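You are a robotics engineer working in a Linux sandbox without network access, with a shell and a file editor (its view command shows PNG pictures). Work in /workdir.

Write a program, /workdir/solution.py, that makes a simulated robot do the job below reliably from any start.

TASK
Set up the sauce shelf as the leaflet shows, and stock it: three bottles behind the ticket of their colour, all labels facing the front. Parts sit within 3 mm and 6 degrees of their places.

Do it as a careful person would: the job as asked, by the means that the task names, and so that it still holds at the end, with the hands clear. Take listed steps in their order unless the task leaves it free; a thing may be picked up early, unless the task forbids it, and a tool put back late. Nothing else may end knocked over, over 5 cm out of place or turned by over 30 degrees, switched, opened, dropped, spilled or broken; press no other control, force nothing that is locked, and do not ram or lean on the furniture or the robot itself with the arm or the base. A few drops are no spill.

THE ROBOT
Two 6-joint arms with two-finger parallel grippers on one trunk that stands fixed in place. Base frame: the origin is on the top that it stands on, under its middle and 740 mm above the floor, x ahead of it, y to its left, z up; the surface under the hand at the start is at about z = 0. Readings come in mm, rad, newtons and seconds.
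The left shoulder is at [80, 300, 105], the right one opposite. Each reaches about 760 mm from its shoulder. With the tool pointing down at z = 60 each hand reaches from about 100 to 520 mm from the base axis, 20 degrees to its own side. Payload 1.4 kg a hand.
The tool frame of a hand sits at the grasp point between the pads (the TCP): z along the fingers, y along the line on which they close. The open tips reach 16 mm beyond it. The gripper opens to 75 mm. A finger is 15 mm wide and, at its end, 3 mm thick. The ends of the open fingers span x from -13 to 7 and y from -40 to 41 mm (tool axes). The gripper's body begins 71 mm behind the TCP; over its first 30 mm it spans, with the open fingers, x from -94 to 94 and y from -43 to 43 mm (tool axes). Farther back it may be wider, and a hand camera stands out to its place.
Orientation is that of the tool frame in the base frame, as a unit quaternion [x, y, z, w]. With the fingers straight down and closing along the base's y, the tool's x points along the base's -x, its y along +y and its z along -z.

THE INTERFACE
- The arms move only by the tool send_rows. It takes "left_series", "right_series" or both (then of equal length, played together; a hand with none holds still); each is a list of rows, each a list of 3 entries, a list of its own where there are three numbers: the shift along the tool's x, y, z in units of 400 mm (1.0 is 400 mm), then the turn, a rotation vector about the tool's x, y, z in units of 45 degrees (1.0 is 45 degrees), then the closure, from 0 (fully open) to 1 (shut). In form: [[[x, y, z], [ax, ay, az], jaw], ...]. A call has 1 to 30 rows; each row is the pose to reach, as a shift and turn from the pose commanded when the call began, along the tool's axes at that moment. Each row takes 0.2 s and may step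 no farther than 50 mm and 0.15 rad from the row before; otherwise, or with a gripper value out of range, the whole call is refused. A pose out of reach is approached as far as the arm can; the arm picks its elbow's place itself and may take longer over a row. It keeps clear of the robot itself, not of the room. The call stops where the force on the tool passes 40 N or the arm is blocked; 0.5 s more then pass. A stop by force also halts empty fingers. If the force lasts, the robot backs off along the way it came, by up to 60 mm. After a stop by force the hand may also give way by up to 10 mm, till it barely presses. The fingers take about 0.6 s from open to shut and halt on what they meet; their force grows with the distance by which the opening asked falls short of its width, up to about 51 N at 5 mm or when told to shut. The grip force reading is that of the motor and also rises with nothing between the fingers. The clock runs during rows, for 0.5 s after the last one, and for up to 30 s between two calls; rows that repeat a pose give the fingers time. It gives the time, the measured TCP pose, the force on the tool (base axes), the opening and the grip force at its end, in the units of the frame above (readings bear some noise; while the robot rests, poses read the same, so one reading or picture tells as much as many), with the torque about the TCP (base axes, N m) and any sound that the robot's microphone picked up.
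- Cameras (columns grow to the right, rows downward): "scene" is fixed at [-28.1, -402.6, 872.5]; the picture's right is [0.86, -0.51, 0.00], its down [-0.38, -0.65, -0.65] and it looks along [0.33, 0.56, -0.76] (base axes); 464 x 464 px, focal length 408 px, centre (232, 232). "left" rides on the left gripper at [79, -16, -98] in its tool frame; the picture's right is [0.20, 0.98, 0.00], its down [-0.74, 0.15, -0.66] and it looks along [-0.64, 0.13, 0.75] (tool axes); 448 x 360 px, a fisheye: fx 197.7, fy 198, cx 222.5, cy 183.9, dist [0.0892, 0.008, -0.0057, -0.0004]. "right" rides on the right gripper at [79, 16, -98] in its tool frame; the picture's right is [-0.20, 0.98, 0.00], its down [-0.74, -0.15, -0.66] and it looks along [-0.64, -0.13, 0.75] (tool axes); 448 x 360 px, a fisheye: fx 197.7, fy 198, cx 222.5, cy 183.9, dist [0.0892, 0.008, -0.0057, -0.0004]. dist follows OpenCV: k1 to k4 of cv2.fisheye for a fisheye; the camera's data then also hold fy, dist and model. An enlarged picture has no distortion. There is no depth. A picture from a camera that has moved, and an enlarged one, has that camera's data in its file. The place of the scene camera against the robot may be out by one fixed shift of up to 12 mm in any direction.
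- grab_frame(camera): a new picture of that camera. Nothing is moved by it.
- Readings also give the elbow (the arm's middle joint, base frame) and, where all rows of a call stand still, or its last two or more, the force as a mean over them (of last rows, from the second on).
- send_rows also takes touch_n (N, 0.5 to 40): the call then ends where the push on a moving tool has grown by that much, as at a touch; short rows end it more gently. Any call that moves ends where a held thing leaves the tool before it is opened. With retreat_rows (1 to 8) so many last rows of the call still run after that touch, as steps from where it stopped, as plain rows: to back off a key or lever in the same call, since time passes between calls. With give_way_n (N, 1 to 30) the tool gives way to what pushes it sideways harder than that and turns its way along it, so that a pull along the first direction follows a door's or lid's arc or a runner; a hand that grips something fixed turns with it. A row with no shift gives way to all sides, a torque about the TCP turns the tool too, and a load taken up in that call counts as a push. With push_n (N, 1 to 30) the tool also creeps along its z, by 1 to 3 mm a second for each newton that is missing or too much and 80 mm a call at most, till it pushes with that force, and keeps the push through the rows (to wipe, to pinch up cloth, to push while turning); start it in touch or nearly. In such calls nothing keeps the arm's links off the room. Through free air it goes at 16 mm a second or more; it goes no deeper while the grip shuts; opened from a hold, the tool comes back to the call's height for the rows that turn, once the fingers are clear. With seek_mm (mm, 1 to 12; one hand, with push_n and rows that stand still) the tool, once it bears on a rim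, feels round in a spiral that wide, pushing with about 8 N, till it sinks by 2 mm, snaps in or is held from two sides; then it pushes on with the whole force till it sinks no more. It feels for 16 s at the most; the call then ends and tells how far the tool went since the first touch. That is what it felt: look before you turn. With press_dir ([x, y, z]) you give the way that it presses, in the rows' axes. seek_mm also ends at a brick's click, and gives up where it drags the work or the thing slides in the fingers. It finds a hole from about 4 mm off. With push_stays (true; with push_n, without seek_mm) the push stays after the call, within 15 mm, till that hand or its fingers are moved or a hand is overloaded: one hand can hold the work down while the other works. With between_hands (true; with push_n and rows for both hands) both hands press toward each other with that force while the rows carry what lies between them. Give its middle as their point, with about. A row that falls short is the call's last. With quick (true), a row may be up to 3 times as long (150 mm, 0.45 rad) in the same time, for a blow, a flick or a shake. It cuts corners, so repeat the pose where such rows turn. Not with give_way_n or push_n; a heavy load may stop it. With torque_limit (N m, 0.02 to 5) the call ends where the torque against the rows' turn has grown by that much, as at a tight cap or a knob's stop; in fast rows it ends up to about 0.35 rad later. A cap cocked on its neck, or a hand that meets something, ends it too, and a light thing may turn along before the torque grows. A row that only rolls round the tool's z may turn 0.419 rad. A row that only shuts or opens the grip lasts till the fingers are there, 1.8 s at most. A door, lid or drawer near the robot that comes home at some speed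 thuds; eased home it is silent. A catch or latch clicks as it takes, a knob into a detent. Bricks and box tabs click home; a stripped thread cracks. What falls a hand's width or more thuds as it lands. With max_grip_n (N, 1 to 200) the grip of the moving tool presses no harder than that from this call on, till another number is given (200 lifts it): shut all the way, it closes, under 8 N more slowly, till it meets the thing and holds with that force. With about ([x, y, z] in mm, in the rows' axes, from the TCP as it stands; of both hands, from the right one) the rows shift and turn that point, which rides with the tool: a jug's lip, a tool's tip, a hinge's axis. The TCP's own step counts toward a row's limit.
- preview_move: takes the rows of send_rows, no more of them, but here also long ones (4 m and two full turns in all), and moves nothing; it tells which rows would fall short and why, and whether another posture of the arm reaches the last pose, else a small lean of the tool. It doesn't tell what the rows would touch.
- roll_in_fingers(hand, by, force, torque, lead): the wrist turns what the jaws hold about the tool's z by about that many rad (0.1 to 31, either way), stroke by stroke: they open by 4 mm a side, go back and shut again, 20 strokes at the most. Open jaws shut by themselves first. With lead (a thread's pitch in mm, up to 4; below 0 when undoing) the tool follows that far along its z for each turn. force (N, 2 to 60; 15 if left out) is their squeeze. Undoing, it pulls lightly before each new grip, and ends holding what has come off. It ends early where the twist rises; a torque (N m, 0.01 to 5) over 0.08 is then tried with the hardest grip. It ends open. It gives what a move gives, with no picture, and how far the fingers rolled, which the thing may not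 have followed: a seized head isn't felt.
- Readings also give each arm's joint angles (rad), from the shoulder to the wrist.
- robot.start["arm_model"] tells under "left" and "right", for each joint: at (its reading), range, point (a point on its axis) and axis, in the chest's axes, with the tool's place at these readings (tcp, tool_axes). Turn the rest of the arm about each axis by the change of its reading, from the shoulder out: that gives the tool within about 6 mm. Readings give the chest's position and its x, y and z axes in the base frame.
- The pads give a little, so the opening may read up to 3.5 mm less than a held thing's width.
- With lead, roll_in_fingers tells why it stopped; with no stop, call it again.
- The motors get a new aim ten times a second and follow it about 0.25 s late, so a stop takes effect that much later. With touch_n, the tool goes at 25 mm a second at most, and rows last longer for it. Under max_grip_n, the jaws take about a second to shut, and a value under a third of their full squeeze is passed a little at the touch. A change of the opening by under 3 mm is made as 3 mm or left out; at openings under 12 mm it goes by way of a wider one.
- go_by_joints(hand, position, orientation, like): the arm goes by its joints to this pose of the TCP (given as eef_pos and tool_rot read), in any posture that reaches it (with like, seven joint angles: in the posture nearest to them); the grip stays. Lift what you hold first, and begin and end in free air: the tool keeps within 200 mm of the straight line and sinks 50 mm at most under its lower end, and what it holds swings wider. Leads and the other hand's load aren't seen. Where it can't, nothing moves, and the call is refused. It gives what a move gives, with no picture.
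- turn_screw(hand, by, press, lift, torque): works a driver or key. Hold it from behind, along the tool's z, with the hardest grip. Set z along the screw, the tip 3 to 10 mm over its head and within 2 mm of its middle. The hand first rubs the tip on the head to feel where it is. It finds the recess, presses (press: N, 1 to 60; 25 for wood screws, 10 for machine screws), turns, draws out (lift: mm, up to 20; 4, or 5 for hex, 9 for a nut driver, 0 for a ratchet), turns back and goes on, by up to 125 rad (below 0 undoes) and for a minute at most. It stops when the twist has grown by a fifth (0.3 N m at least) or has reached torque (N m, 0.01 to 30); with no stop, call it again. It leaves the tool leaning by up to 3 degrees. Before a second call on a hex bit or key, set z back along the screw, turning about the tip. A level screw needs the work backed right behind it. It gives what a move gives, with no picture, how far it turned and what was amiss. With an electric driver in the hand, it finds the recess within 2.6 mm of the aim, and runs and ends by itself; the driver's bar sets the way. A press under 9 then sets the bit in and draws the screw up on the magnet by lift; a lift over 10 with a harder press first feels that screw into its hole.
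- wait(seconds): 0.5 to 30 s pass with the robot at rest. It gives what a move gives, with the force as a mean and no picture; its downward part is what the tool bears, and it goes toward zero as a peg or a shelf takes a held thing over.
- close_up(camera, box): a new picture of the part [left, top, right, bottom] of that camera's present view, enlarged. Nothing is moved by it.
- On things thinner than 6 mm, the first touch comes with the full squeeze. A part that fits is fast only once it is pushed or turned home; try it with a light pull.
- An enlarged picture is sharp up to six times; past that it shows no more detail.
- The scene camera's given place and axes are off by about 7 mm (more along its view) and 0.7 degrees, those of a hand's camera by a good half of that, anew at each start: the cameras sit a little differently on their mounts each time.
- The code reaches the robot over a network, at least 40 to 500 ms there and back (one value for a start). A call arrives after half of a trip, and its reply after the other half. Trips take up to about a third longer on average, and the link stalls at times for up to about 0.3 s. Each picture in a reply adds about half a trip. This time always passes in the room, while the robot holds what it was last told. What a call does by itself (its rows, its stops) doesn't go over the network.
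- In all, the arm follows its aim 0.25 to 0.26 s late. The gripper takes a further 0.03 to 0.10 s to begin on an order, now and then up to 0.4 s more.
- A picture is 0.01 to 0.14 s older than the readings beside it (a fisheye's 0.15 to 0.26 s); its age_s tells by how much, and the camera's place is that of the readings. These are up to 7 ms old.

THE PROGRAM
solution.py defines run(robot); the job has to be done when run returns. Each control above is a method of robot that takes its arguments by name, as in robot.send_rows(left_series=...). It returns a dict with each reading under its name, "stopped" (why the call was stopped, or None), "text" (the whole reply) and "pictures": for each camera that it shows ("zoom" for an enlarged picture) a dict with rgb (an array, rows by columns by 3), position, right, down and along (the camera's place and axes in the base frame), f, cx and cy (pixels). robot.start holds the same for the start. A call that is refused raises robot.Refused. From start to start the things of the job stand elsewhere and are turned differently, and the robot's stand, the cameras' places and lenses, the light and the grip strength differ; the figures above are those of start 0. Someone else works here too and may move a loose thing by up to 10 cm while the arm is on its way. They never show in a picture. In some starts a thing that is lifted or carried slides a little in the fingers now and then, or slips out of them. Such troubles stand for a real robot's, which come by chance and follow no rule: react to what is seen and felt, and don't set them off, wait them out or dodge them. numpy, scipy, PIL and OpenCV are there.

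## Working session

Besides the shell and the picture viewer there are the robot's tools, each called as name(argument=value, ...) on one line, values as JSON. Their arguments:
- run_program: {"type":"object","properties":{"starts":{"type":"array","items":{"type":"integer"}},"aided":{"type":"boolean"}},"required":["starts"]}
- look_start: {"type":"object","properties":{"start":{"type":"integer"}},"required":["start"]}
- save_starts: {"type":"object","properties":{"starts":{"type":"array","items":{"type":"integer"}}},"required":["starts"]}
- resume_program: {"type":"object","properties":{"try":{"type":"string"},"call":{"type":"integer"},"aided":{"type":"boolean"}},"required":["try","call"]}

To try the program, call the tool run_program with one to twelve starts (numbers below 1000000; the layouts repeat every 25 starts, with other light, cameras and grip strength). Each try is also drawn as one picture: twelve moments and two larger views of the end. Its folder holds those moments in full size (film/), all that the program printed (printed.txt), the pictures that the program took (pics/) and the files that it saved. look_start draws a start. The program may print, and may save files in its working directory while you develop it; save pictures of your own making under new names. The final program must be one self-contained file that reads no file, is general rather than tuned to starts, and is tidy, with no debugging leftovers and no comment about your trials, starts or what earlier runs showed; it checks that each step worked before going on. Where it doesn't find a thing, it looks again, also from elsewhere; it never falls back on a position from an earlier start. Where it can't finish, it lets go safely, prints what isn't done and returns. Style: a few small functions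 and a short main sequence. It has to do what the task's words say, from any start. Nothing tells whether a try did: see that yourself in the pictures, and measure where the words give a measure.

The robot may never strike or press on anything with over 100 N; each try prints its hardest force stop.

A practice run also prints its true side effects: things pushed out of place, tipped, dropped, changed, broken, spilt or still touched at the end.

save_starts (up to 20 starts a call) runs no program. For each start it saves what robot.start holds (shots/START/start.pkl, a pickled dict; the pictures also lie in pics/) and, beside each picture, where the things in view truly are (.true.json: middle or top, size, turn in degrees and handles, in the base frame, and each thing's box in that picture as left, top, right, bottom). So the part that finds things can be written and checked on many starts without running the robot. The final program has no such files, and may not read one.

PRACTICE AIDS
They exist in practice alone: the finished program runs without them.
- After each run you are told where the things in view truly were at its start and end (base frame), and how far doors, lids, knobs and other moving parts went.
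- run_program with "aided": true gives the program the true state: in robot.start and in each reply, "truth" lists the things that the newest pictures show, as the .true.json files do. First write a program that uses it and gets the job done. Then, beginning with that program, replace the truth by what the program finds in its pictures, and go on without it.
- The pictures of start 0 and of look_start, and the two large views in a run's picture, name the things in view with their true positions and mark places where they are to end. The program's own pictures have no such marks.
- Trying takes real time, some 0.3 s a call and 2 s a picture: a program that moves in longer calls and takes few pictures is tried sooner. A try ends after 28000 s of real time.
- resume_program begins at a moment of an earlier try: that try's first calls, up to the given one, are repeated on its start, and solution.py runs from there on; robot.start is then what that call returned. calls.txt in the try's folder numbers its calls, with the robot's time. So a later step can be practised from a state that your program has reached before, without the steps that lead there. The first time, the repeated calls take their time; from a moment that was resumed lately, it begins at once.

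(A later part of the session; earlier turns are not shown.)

```bash
cd /workdir && cat src/sight.py; cat build.py tmp/recorder.py tmp/only.py tmp/resume.py
```

```text
from belief import *

BENCH_COLOUR = np.array([0.5, 0.625, 0.55])


class Picture:
    """A picture with its lens; T is the best estimate of where it was taken from."""

    def __init__(self, data, camera):
        self.rgb, self.camera, self.T = np.asarray(data["rgb"]), camera, camera.T
        self.f = np.array([data["f"], data.get("fy", data["f"])])
        self.centre = np.array([data["cx"], data["cy"]]) - 0.5
        self.dist = data.get("dist")
        self.smooth = cv2.GaussianBlur(self.rgb.astype(np.float32), (0, 0), 0.5)
        self.clear = np.ones(self.rgb.shape[:2], np.uint8)
        if self.dist is not None:
            self.clear = cv2.circle(self.clear * 0, tuple(int(v) for v in self.centre), 226, 1, -1)
        self.clear[:2] = self.clear[-2:] = self.clear[:, :2] = self.clear[:, -2:] = 0

    def project(self, P):
        """Pixels of points in the camera's frame."""
        if self.dist is None:
            return np.clip(P[..., :2] / np.maximum(P[..., 2:], 1e-3) * self.f + self.centre, -9000, 9000)
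        r = norm(P[..., :2]) + 1e-9
        angle = np.minimum(np.arctan2(r, P[..., 2]), 1.5)
        scale = angle * np.polyval([*self.dist[::-1], 1], angle * angle) / r
        return P[..., :2] * scale[..., None] * self.f + self.centre

    def shrunk(self, factor):
        small, size = copy.copy(self), (np.array(self.clear.shape[::-1]) / factor).astype(int)
        scale = size / self.clear.shape[::-1]
        small.f, small.centre = self.f * scale, (self.centre + 0.5) * scale - 0.5
        small.smooth, small.clear = (cv2.resize(image, size, interpolation=cv2.INTER_AREA) for image in (self.smooth, self.clear))
        return small

    def see(self, points):
        return self.project((points - self.T[:3, 3]) @ self.T[:3, :3])

    def mask(self, centres, radii):
        """Marks the hull of some spheres as hidden."""
        corners = np.array(list(itertools.product((-0.65, 0.65), repeat=3)))
        P = carry(inv(self.T), (centres[:, None] + radii[:, None, None] * corners).reshape(-1, 3))
        if (P[:, 2] > 15).any():
            hull = cv2.convexHull(self.project(P[P[:, 2] > 15]).astype(np.int32))
            cv2.fillConvexPoly(self.clear, hull, 0)

    def shows(self, uv):
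        return sample(self.clear, uv, cv2.INTER_NEAREST) > 0

    def balanced(self):
        """Colours in which the deck is white, judged by the green of the bench."""
        rgb = cv2.GaussianBlur(self.rgb.astype(np.float32), (0, 0), 0.6)
        r, g, b = np.moveaxis(rgb + 4, 2, 0)
        bench = (g > 1.08 * r) & (g < 1.7 * r) & (g > 1.03 * b) & (g < 1.55 * b) & (g > 55)
        if bench.mean() > 0.08:
            self.camera.white = np.percentile(rgb[bench], 60, axis=0) / BENCH_COLOUR
        return rgb / self.camera.white.astype(np.float32)

    def colours(self):
        """How well each pixel fits each of the colours that spots can have."""
        r, g, b = np.moveaxis(self.balanced() + 0.04, 2, 0)
        red, blue, top = np.log(r / g), np.log(b / g), np.maximum(np.maximum(r, g), b)
        plain = ramp(red, -0.16, -0.1) * ramp(red, 0.22, 0.14) * ramp(blue, -0.3, -0.18)
        around = cv2.morphologyEx(g, cv2.MORPH_CLOSE, np.ones((9, 9)))
        return [plain * ramp(g, 0.55, 0.7),
                ramp(red, 0.1, 0.18) * ramp(red, 0.65, 0.5) * ramp(blue, -0.15, -0.25) * ramp(blue, -1.0, -0.8),
                ramp(red, 0.45, 0.7),
                ramp(top, 0.55, 0.4) * ramp(abs(red), 0.35, 0.2) * ramp(abs(blue), 0.5, 0.3),
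                ramp(red, -0.42, -0.6),
                ramp(blue, -0.7, -1.0) * ramp(red, 0.5, 0.35) * ramp(red, -0.3, -0.15),
                ramp(red, -0.08, -0.14) * ramp(red, -0.5, -0.38) * ramp(g, 0.22, 0.32),
                ramp(around - g, 0.05, 0.3) * ramp(around, 0.65, 0.8)]


def sample(image, uv, how=cv2.INTER_LINEAR):
    """Values of an image at an array of pixels."""
    rows = uv.reshape(-1 if uv.ndim > 2 else 1, uv.shape[-2], 2).astype(np.float32)
    if not rows.size:
        return np.zeros(uv.shape[:-1] + image.shape[2:])
    return cv2.remap(image, rows, None, how).reshape(uv.shape[:-1] + image.shape[2:])


def behind(points, eye, T, boxes, margin):
    """Which points are hidden from the eye by boxes at pose T."""
    a = carry(inv(T), points)
    d = at(inv(T), eye) - a
    a = (a + d * (1.5 / norm(d))[:, None])[:, None] - boxes[:, :3]
    half = boxes[:, 3:6] + [margin, margin, min(margin, 0.0)] - np.outer(boxes[:, 6], [0.1, 0.1, 0])
    with np.errstate(divide="ignore", invalid="ignore"):
        t1, t2 = (-half - a) / d[:, None], (half - a) / d[:, None]
    enter, leave = np.minimum(t1, t2).max(2), np.maximum(t1, t2).min(2)
    return ((enter < leave) & (leave > 0) & (enter < 1)).any(1)


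def edges_in_view(picture, things, C, around):
    """The things' edge samples that show from C; around holds all things' poses in that frame.

    A last column tells which of them are outlines, which are nearly always seen."""
    E = np.vstack([np.c_[carry(around[t], t.shape.edges[:, :3]),
                         (t.shape.edges[:, 3:12].reshape(-1, 3) @ around[t][:3, :3].T).reshape(-1, 9),
                         t.shape.edges[:, 12], np.full(len(t.shape.edges), i)] for i, t in enumerate(things)])
    eye = inv(C)[:3, 3]
    to_eye = (eye - E[:, :3]) / norm(eye - E[:, :3])[:, None]
    first, second = (E[:, 6:9] * to_eye).sum(1), (E[:, 9:12] * to_eye).sum(1)
    seen = np.choose(E[:, 12].astype(int), [(first > 0) | (second > 0), first * second < 0, first > 0.2])
    seen &= (abs((E[:, 3:6] * to_eye).sum(1)) < 0.97) & picture.shows(picture.project(carry(C, E[:, :3])))
    for other, T in around.items():
        own = E[:, 13] == (things.index(other) if other in things else -1)
        for these, margin in ((seen & ~own, 1.0), (seen & own, -0.4 - other.shape.boxes[0, 6] / 5)):
            if these.any():
                seen[these] = ~behind(E[these, :3], eye, T, other.shape.boxes, margin)
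    E[:, 13] = (first * second < 0) | (E[:, 12] == RIM)
    return E[seen]


def pixel_motion(picture, C, points):
    """Pixels of a thing's points, and how they move with its twist."""
    P = carry(C, points)
    uv = picture.project(P)
    shift = (picture.project(P[:, None] + 0.05 * C[:3, :3].T) - uv[:, None]).swapaxes(1, 2) / 0.05
    return uv, np.concatenate([shift, np.cross(points[:, None], shift)], 2)


def steps_across(picture, C, E, doubt):
    """For each edge sample, the colour steps near it: offsets, weights and their bright sides."""
    uv, motion = pixel_motion(picture, C, E[:, :3])
    along = (motion[:, :, :3] @ E[:, 3:6, None])[..., 0]
    along /= norm(along)[:, None] + 1e-9
    across = along[:, ::-1] * [-1, 1]
    across *= np.sign(np.einsum("ni,nij,nj->n", across, motion[:, :, :3], E[:, 9:12]) + 1e-9)[:, None]
    J = np.einsum("ni,nij->nj", across, motion)
    reach = np.clip(3 * norm(J @ doubt), 2.0, 16.0)
    s = np.arange(-np.ceil(reach.max()) - 1.25, np.ceil(reach.max()) + 1.3, 0.5)
    line = uv[:, None] + s[:, None] * across[:, None]
    profile = np.log(sum(sample(picture.smooth, line + k * along[:, None]) for k in (-1, 0, 1)) / 3 + 20)
    step, s = profile[:, 3:] - profile[:, :-3], (s[3:] + s[:-3]) / 2
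    bright = step.mean(2)
    size = np.sqrt(bright ** 2 + 3 * step.var(2))
    size = np.where(E[:, 12:13] == RIM, np.maximum(bright, 0), size)
    a, b, c = size[:, :-2], size[:, 1:-1], size[:, 2:]
    offset = s[1:-1] + 0.25 * (a - c) / np.minimum(a - 2 * b + c, -1e-6)
    peak = (b >= a) & (b > c) & (abs(s[1:-1]) < reach[:, None]) & picture.shows(line[:, 2:-3])
    weight = peak * ramp(b, 0.02, 0.12) * (0.6 + 0.4 * ramp(b, 0.1, 0.5))
    best = np.argsort(-weight, 1)[:, :4 if reach.max() > 4 else 2]
    return J, *(np.take_along_axis(v, best, 1) for v in (offset * peak, weight, np.sign(bright[:, 1:-1])))


def root(covariance):
    values, vectors = np.linalg.eigh(covariance)
    return vectors * np.sqrt(np.maximum(values, 0))


def nearest_steps(predicted, offset, weight, width):
    """Gives each sample to the colour steps near its predicted offset: their weight and mean."""
    share = weight * np.exp(-0.5 * ((offset - predicted[..., None]) / width) ** 2)
    return share.max(-1), (share ** 2 * offset).sum(-1) / ((share ** 2).sum(-1) + 1e-12)


def best_shift(J, offset, weight, rng):
    """The shift, in units of its doubt, that lays the most samples on colour steps."""
    wide, trust = np.percentile(norm(J), 70), min(1.0, 50 / len(J))
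    z = np.zeros((1, 6))
    if wide > 0.7:
        z = np.vstack([z, 1.2 * rng.standard_normal((int(min(900, 120 * wide ** 2)), 6))])
    for width, keep in zip(np.geomspace(max(wide / 2.5, 0.9), 0.55, 6), (40, 20, 12, 8, 4, 1)):
        w, s = nearest_steps(z @ J.T, offset, weight, width)
        best = np.argsort(0.3 * (z * z).sum(1) - trust * w.sum(1))[:keep]
        w, s = w[best] * trust / width ** 2, s[best]
        z = np.linalg.solve((J.T * w[:, None]) @ J + np.eye(6), ((w * s) @ J)[..., None])[..., 0]
    return z[0]


Match = namedtuple("Match", "C H b count share")


def match_edges(picture, things, C, doubt, around, rng):
    """Fits the things' edges to the picture, starting at C; doubt is a root of its covariance."""
    E = edges_in_view(picture, things, C, around)
    if len(E) < 8:
        return Match(C, None, None, 0, 0.0)
    for _ in range(5):
        wide = np.percentile(norm(pixel_motion(picture, C, E[:, :3])[1] @ doubt), 70)
        J, offset, weight, _ = steps_across(picture.shrunk(min(wide / 4, 8)) if wide > 5 else picture, C, E, doubt)
        C = C @ twist(doubt @ best_shift(J @ doubt, offset, weight, rng))
        doubt = doubt * min(1.0, max(0.35, 0.7 / wide))
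        if wide < 1.0:
            break
    E = edges_in_view(picture, things, C, around)
    if len(E) < 8:
        return Match(C, None, None, 0, 0.0)
    J, offset, weight, bright = steps_across(picture, C, E, np.zeros((6, 6)))
    mm = norm(J[:, :3])
    w, s = nearest_steps(np.zeros(len(E)), offset, weight, np.hypot(0.6, 0.25 * mm)[:, None])
    share = np.average(w > 0.25, weights=0.3 + E[:, 13])
    w = w * min(1.0, 50 / len(E)) / (0.35 ** 2 + (0.15 * mm) ** 2)
    J = np.c_[J, np.take_along_axis(bright, abs(offset - s[:, None]).argmin(1)[:, None], 1)]
    H, b = (J.T * w) @ J, J.T @ (w * s)
    glare = H[:6, 6] / (H[6, 6] + 0.25 ** -2)
    H, b = H[:6, :6] - np.outer(glare, H[6, :6]), b[:6] - glare * b[6]
    blur = np.linalg.inv(np.eye(6) + H * spread(0.3 / np.median(mm), 0) ** 2)
    return Match(C, blur @ H, blur @ b, len(E), share)


def colour_score(maps, S, uv):
    return sum(sample(maps[int(c)], uv[..., S[:, 3] == c, :]) @ S[S[:, 3] == c, 4] for c in set(S[:, 3]))


def match_colours(picture, S, C, doubt, rng):
    """Narrows a wide doubt down by the colour spots S; returns the new pose and doubt."""
    maps = [m * picture.clear for m in picture.colours()]
    z, scatter = np.zeros(6), 1.3 * np.eye(6)
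    for _ in range(7):
        uv, motion = pixel_motion(picture, C @ twist(doubt @ z), S[:, :3])
        blur = max(0.8, 0.2 * np.median(norm(motion @ doubt @ scatter)))
        blurred = {c: cv2.GaussianBlur(maps[int(c)], (0, 0), blur) for c in set(S[:, 3])}
        tries = rng.standard_normal((1500, 6)) @ scatter.T
        score = colour_score(blurred, S, uv + (tries @ (motion @ doubt).reshape(-1, 6).T).reshape(1500, -1, 2))
        best = tries[np.argsort(0.006 * ((z + tries) ** 2).sum(1) - score / abs(S[:, 4]).sum() * 2)[:60]]
        z, scatter = z + best.mean(0), root(np.cov(best.T) + 0.15 * scatter @ scatter.T)
    pixels_left = max(3.0, 3.0 * np.median(norm(motion[..., :3])))
    return C @ twist(doubt @ z), doubt * min(1.0, pixels_left / np.median(norm(motion @ doubt)))


def score_map(pictures, S, middle, span, yaws, cell):
    """How well the spots S fit the pictures at each yaw and each place of a square of the bench."""
    pad = int(norm(S[:, :2]).max() / cell) + 1
    size = int(2 * span / cell) + 1
    axis = (np.arange(size + 2 * pad) - pad) * cell - span
    grid = np.stack(np.meshgrid(middle[0] + axis, middle[1] + axis, [0.0], indexing="ij"), -1)[:, :, 0]
    levels = np.round(S[:, 2] / 6) * 6
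    layers = {key: 0.0 for key in zip(levels, S[:, 3])}
    cover = {level: 0.4 for level in levels}
    for picture in pictures:
        maps = picture.colours()
        for level in cover:
            points = (grid + [0, 0, level]).astype(np.float32)
            uv, rays = picture.see(points), points - picture.T[:3, 3]
            seen = picture.shows(uv) * ramp(-rays[..., 2] / norm(rays), 0.15, 0.5)
            cover[level] = cover[level] + seen
            for colour in set(S[levels == level, 3]):
                layers[level, colour] = layers[level, colour] + seen * sample(maps[int(colour)], uv)
    layers = {key: cv2.GaussianBlur(np.float32(layer / cover[key[0]]), (0, 0), 0.7) for key, layer in layers.items()}
    scores = np.zeros((len(yaws), size, size), np.float32)
    for score, yaw in zip(scores, yaws):
        shifts = np.round(carry(flat(0, 0, yaw), S[:, :3])[:, :2] / cell).astype(int) + pad
        for (i, j), level, spot in zip(shifts, levels, S):
            score += np.float32(spot[4]) * layers[level, spot[3]][i:i + size, j:j + size]
    return scores / S[S[:, 4] > 0, 4].sum(), grid[pad:-pad, pad:-pad]


def likely_places(pictures, S, middle, span, yaws, cell, count=1, apart=45.0, taken=None):
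    """The best places for a thing with the spots S, as (score, pose); taken rules points out."""
    scores, grid = score_map(pictures, S, middle, span, yaws, cell)
    best, found = scores.max(0), []
    if taken:
        best[taken(grid.reshape(-1, 3)).reshape(best.shape)] = -9
    for _ in range(count):
        i, j = np.unravel_index(best.argmax(), best.shape)
        found.append((best[i, j], flat(*grid[i, j, :2], yaws[scores[:, i, j].argmax()])))
        best[norm(grid - grid[i, j]) < apart] = -9
    return found
"""Concatenates src/*.py into solution.py.  python build.py [dev main_module]"""
import re, sys
ORDER = "geo shapes belief sight body label room motion survey plan handle job".split()
import os
def text(name):
    s = open(f"/workdir/src/{name}.py").read()
    return re.sub(r"^from (%s) import \*\n+" % "|".join(ORDER), "", s, flags=re.M).rstrip() + "\n"
parts = [text(n) for n in ORDER if os.path.exists(f"/workdir/src/{n}.py")]
head = open("/workdir/src/head.txt").read() if os.path.exists("/workdir/src/head.txt") else ""
out = head + "\n\n".join(parts)
if len(sys.argv) > 1:
    out += "\n\n" + open("/workdir/tmp/recorder.py").read()
    for extra in sys.argv[2:]:
        out += "\n\n" + open(extra).read()
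open("/workdir/solution.py", "w").write(out)
print(len(out.splitlines()), "lines")
# ---- development only
import pickle as _pk, time as _tm, sys as _sys, traceback as _tb
_LOG = open("log.pkl", "wb")
_N = [0, 0.0]
_SAY = open("say.txt", "w")
def _state(cell):
    ix = {id(t): i for i, t in enumerate(cell.things)}
    fr = lambda f: dict(part=f.part, local=f.local, name=f.shape.name if f.shape else None, white=getattr(f, "white", None),
                        extra={k: v for k, v in vars(f).items() if k not in ("belief", "shape", "part", "parent", "local", "white")},
                        parent=None if f.parent is None else getattr(f.parent, "side", ix.get(id(f.parent))))
    return dict(x=cell.belief.x.copy(), P=cell.belief.P.copy(), things=[fr(t) for t in cell.things], cams={k: fr(c) for k, c in cell.cameras.items()},
                bounds=dict(cell.bounds), arms={s: dict(read=a.read, gap=a.gap, command=a.command, opening=a.opening, held=ix.get(id(a.held))) for s, a in cell.arms.items()})
def _dump(**k):
    _pk.dump(dict(k, call=_N[0], clock=_N[1]), _LOG); _LOG.flush()
def say(*a):
    print(f"[{_N[0]} {_N[1]:.0f}s c{_tm.process_time():.0f}]", *a, flush=True, file=_SAY)
def mark(cell):
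    _dump(kind="mark", state=_state(cell)); say("MARK")
class _Rec:
    def __init__(s, robot):
        s.r, s.start, s.Refused, s.last = robot, robot.start, robot.Refused, None
        _dump(kind="start", reply=dict(robot.start))
    def __getattr__(s, name):
        def call(**k):
            _N[0] += 1
            r = getattr(s.r, name)(**k); _N[1] = r.get("clock", _N[1]); s.last = r
            _dump(kind="call", name=name, args=k, reply={a: b for a, b in r.items() if a != "pictures"})
            if r.get("stopped") or "out of reach" in r["text"]: say("STOP", r.get("stopped"), [l for l in r["text"].split("\n") if "reach" in l])
            if "sound" in r["text"] or "heard" in r["text"]: say("SOUND", [l for l in r["text"].split("\n") if "sound" in l or "heard" in l])
            return r
        return call
_init, _snap, _locate, _match = Cell.__init__, Cell.snap, Cell.locate, Cell.match
def _i(s, robot): _init(s, _Rec(robot)); _CELL.append(s)
_CELL = []
def _s(s, name, box=None):
    p = _snap(s, name, box); r = s.robot.last
    _dump(kind="snap", cam=name, box=box, data=r["pictures"][name if box is None else "zoom"], truth=r.get("truth"), state=_state(s), by=[f.name for f in _tb.extract_stack()[-5:-1]])
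    return p
def _m(s, *a, **k): s.last = _match(s, *a, **k); return s.last
def _l(s, picture, thing, *a, **k):
    before = inv(picture.camera.T) @ thing.T; ok = _locate(s, picture, thing, *a, **k); e = untwist(inv(before) @ inv(picture.camera.T) @ thing.T)
    say("   locate", thing.shape.name, "ok" if ok else "NO", s.last.count, round(s.last.share, 2), e[:3].round(1), np.degrees(e[3:]).round(1)); return ok
Cell.__init__, Cell.snap, Cell.locate, Cell.match = _i, _s, _l, _m
np.set_printoptions(precision=2, suppress=True, linewidth=200)
def _wrap(run):
    def go(robot):
        try: run(robot)
        finally:
            if _CELL:
                _dump(kind="end", state=_state(_CELL[0]))
                for t in _CELL[0].things: say("END", t.shape.name, t.T[:3, 3].round(1), round(np.degrees(yaw_of(t.T)), 1))
    return go
if "run" in globals(): run = _wrap(run)
_steps = steps_of
def steps_of(cell): return itertools.islice(_steps(cell), 2)
"""python tmp/resume.py RUN CALL [extra.py]: dev build that goes on from the mark at that call."""
import sys,pickle,base64,zlib,subprocess,glob,numpy as np
run=glob.glob(f'/workdir/runs/{sys.argv[1]}')[0]; L=[]
with open(run+'/log.pkl','rb') as f:
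    try:
        while True: L.append(pickle.load(f))
    except (EOFError,pickle.UnpicklingError): pass
marks=[l for l in L if l['kind']=='mark']; print('marks',[l['call'] for l in marks])
m=[l for l in marks if l['call']==int(sys.argv[2])][0]; start=dict(L[0]['reply']); start.pop('truth',None)
start['pictures']={k:dict(p,rgb=np.zeros_like(p['rgb'])) for k,p in start['pictures'].items()}
blob=base64.b64encode(zlib.compress(pickle.dumps((start,m['state'],m['call'])))).decode()
open('/workdir/tmp/_resume.py','w').write(f'''
import base64 as _b, zlib as _z
def _restore(robot):
    start, S, _N[0] = _pk.loads(_z.decompress(_b.b64decode("{blob}")))
    class R:
        Refused = robot.Refused
        def __getattr__(s, n): return getattr(robot, n)
    r = R(); r.start = start; c = Cell(r)
    SH = {{s.name: s for s in [DECK, RACK, HOLDER, DIVIDER, FENCE, BOARD, HEADER, ANY_TICKET, *TICKETS.values(), *BOTTLES.values()]}}
    c.belief.x, c.belief.P, c.bounds = S["x"].copy(), S["P"].copy(), dict(S["bounds"])
    for d in S["things"]:
        f = Frame(Belief(), None, d["local"], np.zeros(6), SH[d["name"]]); f.belief, f.part = c.belief, d["part"]; vars(f).update(d["extra"]); c.things.append(f)
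    for f, d in zip(c.things, S["things"]): f.parent = None if d["parent"] is None else c.arms[d["parent"]] if isinstance(d["parent"], str) else c.things[d["parent"]]
    for k, d in S["cams"].items(): c.cameras[k].white, c.cameras[k].local = d["white"], d["local"]
    for k, d in S["arms"].items(): a = c.arms[k]; vars(a).update(d); a.held = None if d["held"] is None else c.things[d["held"]]
    c.deck, c.rack, c.holder = (next(t for t in c.things if t.shape is sh) for sh in (DECK, RACK, HOLDER))
    return c
def run(robot): set_up(_restore(robot))
run = _wrap(run)
''')
subprocess.run(['python','/workdir/build.py','dev','/workdir/tmp/_resume.py',*sys.argv[3:]])
```

run_program(starts=[0,4,22,3], aided=true)

```text
start 0: the program ran to its end; ended at 425 s after 243 calls; force stops 0; side effects: none; picture: runs/018_start0/film.png
truly, at the start (base frame, mm): shelf deck middle [288.0, 204.0, 18.0], turned -94.0 degrees; lane divider middle [387.0, 381.0, 48.0], turned 7.0 degrees; lane divider middle [382.0, 414.0, 48.0], turned 7.0 degrees; lane divider middle [378.0, 448.0, 48.0], turned 7.0 degrees; lane divider middle [373.0, 482.0, 48.0], turned 7.0 degrees; front fence middle [369.0, 516.0, 45.0], turned 7.0 degrees; back board middle [358.0, 601.0, 94.0], turned 7.0 degrees; header sign middle [364.0, 557.0, 30.0], turned 7.0 degrees; price ticket middle [186.0, -116.0, 30.0], turned -60.0 degrees; mild sauce bottle middle [305.0, -75.0, 59.0], turned -55.0 degrees; mild sauce bottle middle [452.0, 94.0, 59.0], turned -144.0 degrees; mild sauce bottle middle [607.0, -103.0, 59.0], turned -105.0 degrees; price ticket middle [108.0, 19.0, 30.0], turned -60.0 degrees; medium sauce bottle middle [305.0, -174.0, 59.0], turned -146.0 degrees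; medium sauce bottle middle [392.0, -12.0, 59.0], turned -13.0 degrees; medium sauce bottle middle [469.0, 7.0, 59.0], turned -160.0 degrees
truly, at the end (base frame, mm): shelf deck middle [288.0, 204.0, 18.0], turned -94.0 degrees; lane divider middle [301.0, 299.0, 53.0], turned -4.0 degrees; lane divider middle [297.0, 235.0, 53.0], turned -4.0 degrees; lane divider middle [293.0, 171.0, 53.0], turned -4.0 degrees; lane divider middle [288.0, 107.0, 53.0], turned -4.0 degrees; front fence middle [369.0, 516.0, 45.0], turned 7.0 degrees; back board middle [377.0, 197.0, 99.0], turned -94.0 degrees; header sign middle [364.0, 557.0, 30.0], turned 7.0 degrees; price ticket middle [186.0, -116.0, 30.0], turned -60.0 degrees; mild sauce bottle middle [305.0, -75.0, 59.0], turned -55.0 degrees; mild sauce bottle middle [452.0, 94.0, 59.0], turned -144.0 degrees; mild sauce bottle middle [607.0, -103.0, 59.0], turned -105.0 degrees; price ticket middle [108.0, 19.0, 30.0], turned -60.0 degrees; medium sauce bottle middle [305.0, -174.0, 59.0], turned -146.0 degrees; medium sauce bottle middle [392.0, -12.0, 59.0], turned -13.0 degrees; medium sauce bottle middle [469.0, 7.0, 59.0], turned -160.0 degrees

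start 4: the program ran to its end; ended at 391 s after 243 calls; force stops 0; side effects: none; picture: runs/018_start4/film.png
truly, at the start (base frame, mm): shelf deck middle [355.0, 199.0, 18.0], turned -80.0 degrees; lane divider middle [349.0, 372.0, 48.0], turned 6.0 degrees; lane divider middle [345.0, 406.0, 48.0], turned 6.0 degrees; lane divider middle [341.0, 440.0, 48.0], turned 6.0 degrees; lane divider middle [338.0, 473.0, 48.0], turned 6.0 degrees; front fence middle [334.0, 508.0, 45.0], turned 6.0 degrees; back board middle [325.0, 593.0, 94.0], turned 6.0 degrees; header sign middle [329.0, 549.0, 30.0], turned 6.0 degrees; price ticket middle [122.0, -48.0, 30.0], turned -96.0 degrees; mild sauce bottle middle [305.0, -75.0, 59.0], turned -55.0 degrees; mild sauce bottle middle [387.0, 7.0, 59.0], turned -140.0 degrees; mild sauce bottle middle [566.0, -130.0, 59.0], turned -59.0 degrees; price ticket middle [138.0, 107.0, 30.0], turned -96.0 degrees; medium sauce bottle middle [306.0, -170.0, 59.0], turned -120.0 degrees; medium sauce bottle middle [387.0, -75.0, 59.0], turned -30.0 degrees; medium sauce bottle middle [473.0, 15.0, 59.0], turned -174.0 degrees
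truly, at the end (base frame, mm): shelf deck middle [355.0, 199.0, 18.0], turned -80.0 degrees; lane divider middle [346.0, 295.0, 53.0], turned 10.0 degrees; lane divider middle [357.0, 231.0, 53.0], turned 10.0 degrees; lane divider middle [368.0, 168.0, 53.0], turned 10.0 degrees; lane divider middle [379.0, 106.0, 53.0], turned 10.0 degrees; front fence middle [334.0, 508.0, 45.0], turned 6.0 degrees; back board middle [443.0, 214.0, 99.0], turned -80.0 degrees; header sign middle [329.0, 549.0, 30.0], turned 6.0 degrees; price ticket middle [122.0, -48.0, 30.0], turned -96.0 degrees; mild sauce bottle middle [305.0, -75.0, 59.0], turned -55.0 degrees; mild sauce bottle middle [387.0, 7.0, 59.0], turned -140.0 degrees; mild sauce bottle middle [566.0, -130.0, 59.0], turned -59.0 degrees; price ticket middle [138.0, 107.0, 30.0], turned -96.0 degrees; medium sauce bottle middle [306.0, -170.0, 59.0], turned -120.0 degrees; medium sauce bottle middle [387.0, -75.0, 59.0], turned -30.0 degrees; medium sauce bottle middle [473.0, 15.0, 59.0], turned -174.0 degrees

start 22: the program crashed; ended at 117 s after 58 calls; force stops 0; side effects: none; picture: runs/018_start22/film.png
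truly, at the start (base frame, mm): shelf deck middle [279.0, 294.0, 18.0], turned 97.0 degrees; lane divider middle [191.0, 494.0, 48.0], turned -25.0 degrees; lane divider middle [206.0, 525.0, 48.0], turned -25.0 degrees; lane divider middle [220.0, 556.0, 48.0], turned -25.0 degrees; lane divider middle [234.0, 587.0, 48.0], turned -25.0 degrees; front fence middle [249.0, 619.0, 45.0], turned -25.0 degrees; back board middle [285.0, 696.0, 94.0], turned -25.0 degrees; header sign middle [266.0, 656.0, 30.0], turned -25.0 degrees; price ticket middle [213.0, -81.0, 30.0], turned -89.0 degrees; mild sauce bottle middle [305.0, 25.0, 59.0], turned -55.0 degrees; mild sauce bottle middle [466.0, 217.0, 59.0], turned -138.0 degrees; mild sauce bottle middle [492.0, -96.0, 59.0], turned -52.0 degrees; price ticket middle [210.0, 75.0, 30.0], turned -89.0 degrees; medium sauce bottle middle [298.0, -59.0, 59.0], turned -117.0 degrees; medium sauce bottle middle [389.0, 27.0, 59.0], turned -15.0 degrees; medium sauce bottle middle [464.0, 120.0, 59.0], turned -167.0 degrees
truly, at the end (base frame, mm): shelf deck middle [279.0, 294.0, 18.0], turned 97.0 degrees; lane divider middle [191.0, 494.0, 48.0], turned -25.0 degrees; lane divider middle [206.0, 525.0, 48.0], turned -25.0 degrees; lane divider middle [220.0, 556.0, 48.0], turned -25.0 degrees; lane divider middle [234.0, 587.0, 48.0], turned -25.0 degrees; front fence middle [249.0, 619.0, 45.0], turned -25.0 degrees; back board middle [285.0, 696.0, 94.0], turned -25.0 degrees; header sign middle [266.0, 656.0, 30.0], turned -25.0 degrees; price ticket middle [213.0, -81.0, 30.0], turned -89.0 degrees; mild sauce bottle middle [305.0, 25.0, 59.0], turned -55.0 degrees; mild sauce bottle middle [466.0, 217.0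, 59.0], turned -138.0 degrees; mild sauce bottle middle [492.0, -96.0, 59.0], turned -52.0 degrees; price ticket middle [210.0, 75.0, 30.0], turned -89.0 degrees; medium sauce bottle middle [298.0, -59.0, 59.0], turned -117.0 degrees; medium sauce bottle middle [389.0, 27.0, 59.0], turned -15.0 degrees; medium sauce bottle middle [464.0, 120.0, 59.0], turned -167.0 degrees
Traceback (most recent call last):
  File "solution.py", line 1979, in go
    try: run(robot)
         ~~~^^^^^^^
  File "solution.py", line 1929, in run
    survey(cell)
    ~~~~~~^^^^^^
  File "solution.py", line 1424, in survey
    find_fixtures(cell, pictures)
    ~~~~~~~~~~~~~^^^^^^^^^^^^^^^^
  File "solution.py", line 1305, in find_fixtures
    find_block(cell, pictures, cell.rack, [0.0, np.pi], on_bench(10, 3))
    ~~~~~~~~~~^^^^^^^^^^^^^^^^^^^^^^^^^^^^^^^^^^^^^^^^^^^^^^^^^^^^^^^^^^
  File "solution.py", line 1249, in find_block
    raise Setback(f"the {thing.shape.name} was not found")
<run_path>.Setback: the rack was not found

start 3: the program crashed; ended at 115 s after 54 calls; force stops 0; side effects: none; picture: runs/018_start3/film.png
truly, at the start (base frame, mm): shelf deck middle [377.0, 269.0, 18.0], turned -175.0 degrees; lane divider middle [283.0, 475.0, 48.0], turned 29.0 degrees; lane divider middle [266.0, 505.0, 48.0], turned 29.0 degrees; lane divider middle [250.0, 535.0, 48.0], turned 29.0 degrees; lane divider middle [234.0, 565.0, 48.0], turned 29.0 degrees; front fence middle [217.0, 595.0, 45.0], turned 29.0 degrees; back board middle [176.0, 670.0, 94.0], turned 29.0 degrees; header sign middle [197.0, 631.0, 30.0], turned 29.0 degrees; price ticket middle [219.0, -92.0, 30.0], turned -92.0 degrees; mild sauce bottle middle [305.0, 25.0, 59.0], turned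 -55.0 degrees; mild sauce bottle middle [387.0, 107.0, 59.0], turned -140.0 degrees; mild sauce bottle middle [462.0, -76.0, 59.0], turned -80.0 degrees; price ticket middle [225.0, 64.0, 30.0], turned -92.0 degrees; medium sauce bottle middle [297.0, -57.0, 59.0], turned -99.0 degrees; medium sauce bottle middle [387.0, 25.0, 59.0], turned -30.0 degrees; medium sauce bottle middle [469.0, 107.0, 59.0], turned -160.0 degrees
truly, at the end (base frame, mm): shelf deck middle [377.0, 269.0, 18.0], turned -175.0 degrees; lane divider middle [283.0, 475.0, 48.0], turned 29.0 degrees; lane divider middle [266.0, 505.0, 48.0], turned 29.0 degrees; lane divider middle [250.0, 535.0, 48.0], turned 29.0 degrees; lane divider middle [234.0, 565.0, 48.0], turned 29.0 degrees; front fence middle [217.0, 595.0, 45.0], turned 29.0 degrees; back board middle [176.0, 670.0, 94.0], turned 29.0 degrees; header sign middle [197.0, 631.0, 30.0], turned 29.0 degrees; price ticket middle [219.0, -92.0, 30.0], turned -92.0 degrees; mild sauce bottle middle [305.0, 25.0, 59.0], turned -55.0 degrees; mild sauce bottle middle [387.0, 107.0, 59.0], turned -140.0 degrees; mild sauce bottle middle [462.0, -76.0, 59.0], turned -80.0 degrees; price ticket middle [225.0, 64.0, 30.0], turned -92.0 degrees; medium sauce bottle middle [297.0, -57.0, 59.0], turned -99.0 degrees; medium sauce bottle middle [387.0, 25.0, 59.0], turned -30.0 degrees; medium sauce bottle middle [469.0, 107.0, 59.0], turned -160.0 degrees
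Traceback (most recent call last):
  File "solution.py", line 1979, in go
    try: run(robot)
         ~~~^^^^^^^
  File "solution.py", line 1929, in run
    survey(cell)
    ~~~~~~^^^^^^
  File "solution.py", line 1424, in survey
    find_fixtures(cell, pictures)
    ~~~~~~~~~~~~~^^^^^^^^^^^^^^^^
  File "solution.py", line 1305, in find_fixtures
    find_block(cell, pictures, cell.rack, [0.0, np.pi], on_bench(10, 3))
    ~~~~~~~~~~^^^^^^^^^^^^^^^^^^^^^^^^^^^^^^^^^^^^^^^^^^^^^^^^^^^^^^^^^^
  File "solution.py", line 1249, in find_block
    raise Setback(f"the {thing.shape.name} was not found")
<run_path>.Setback: the rack was not found
```

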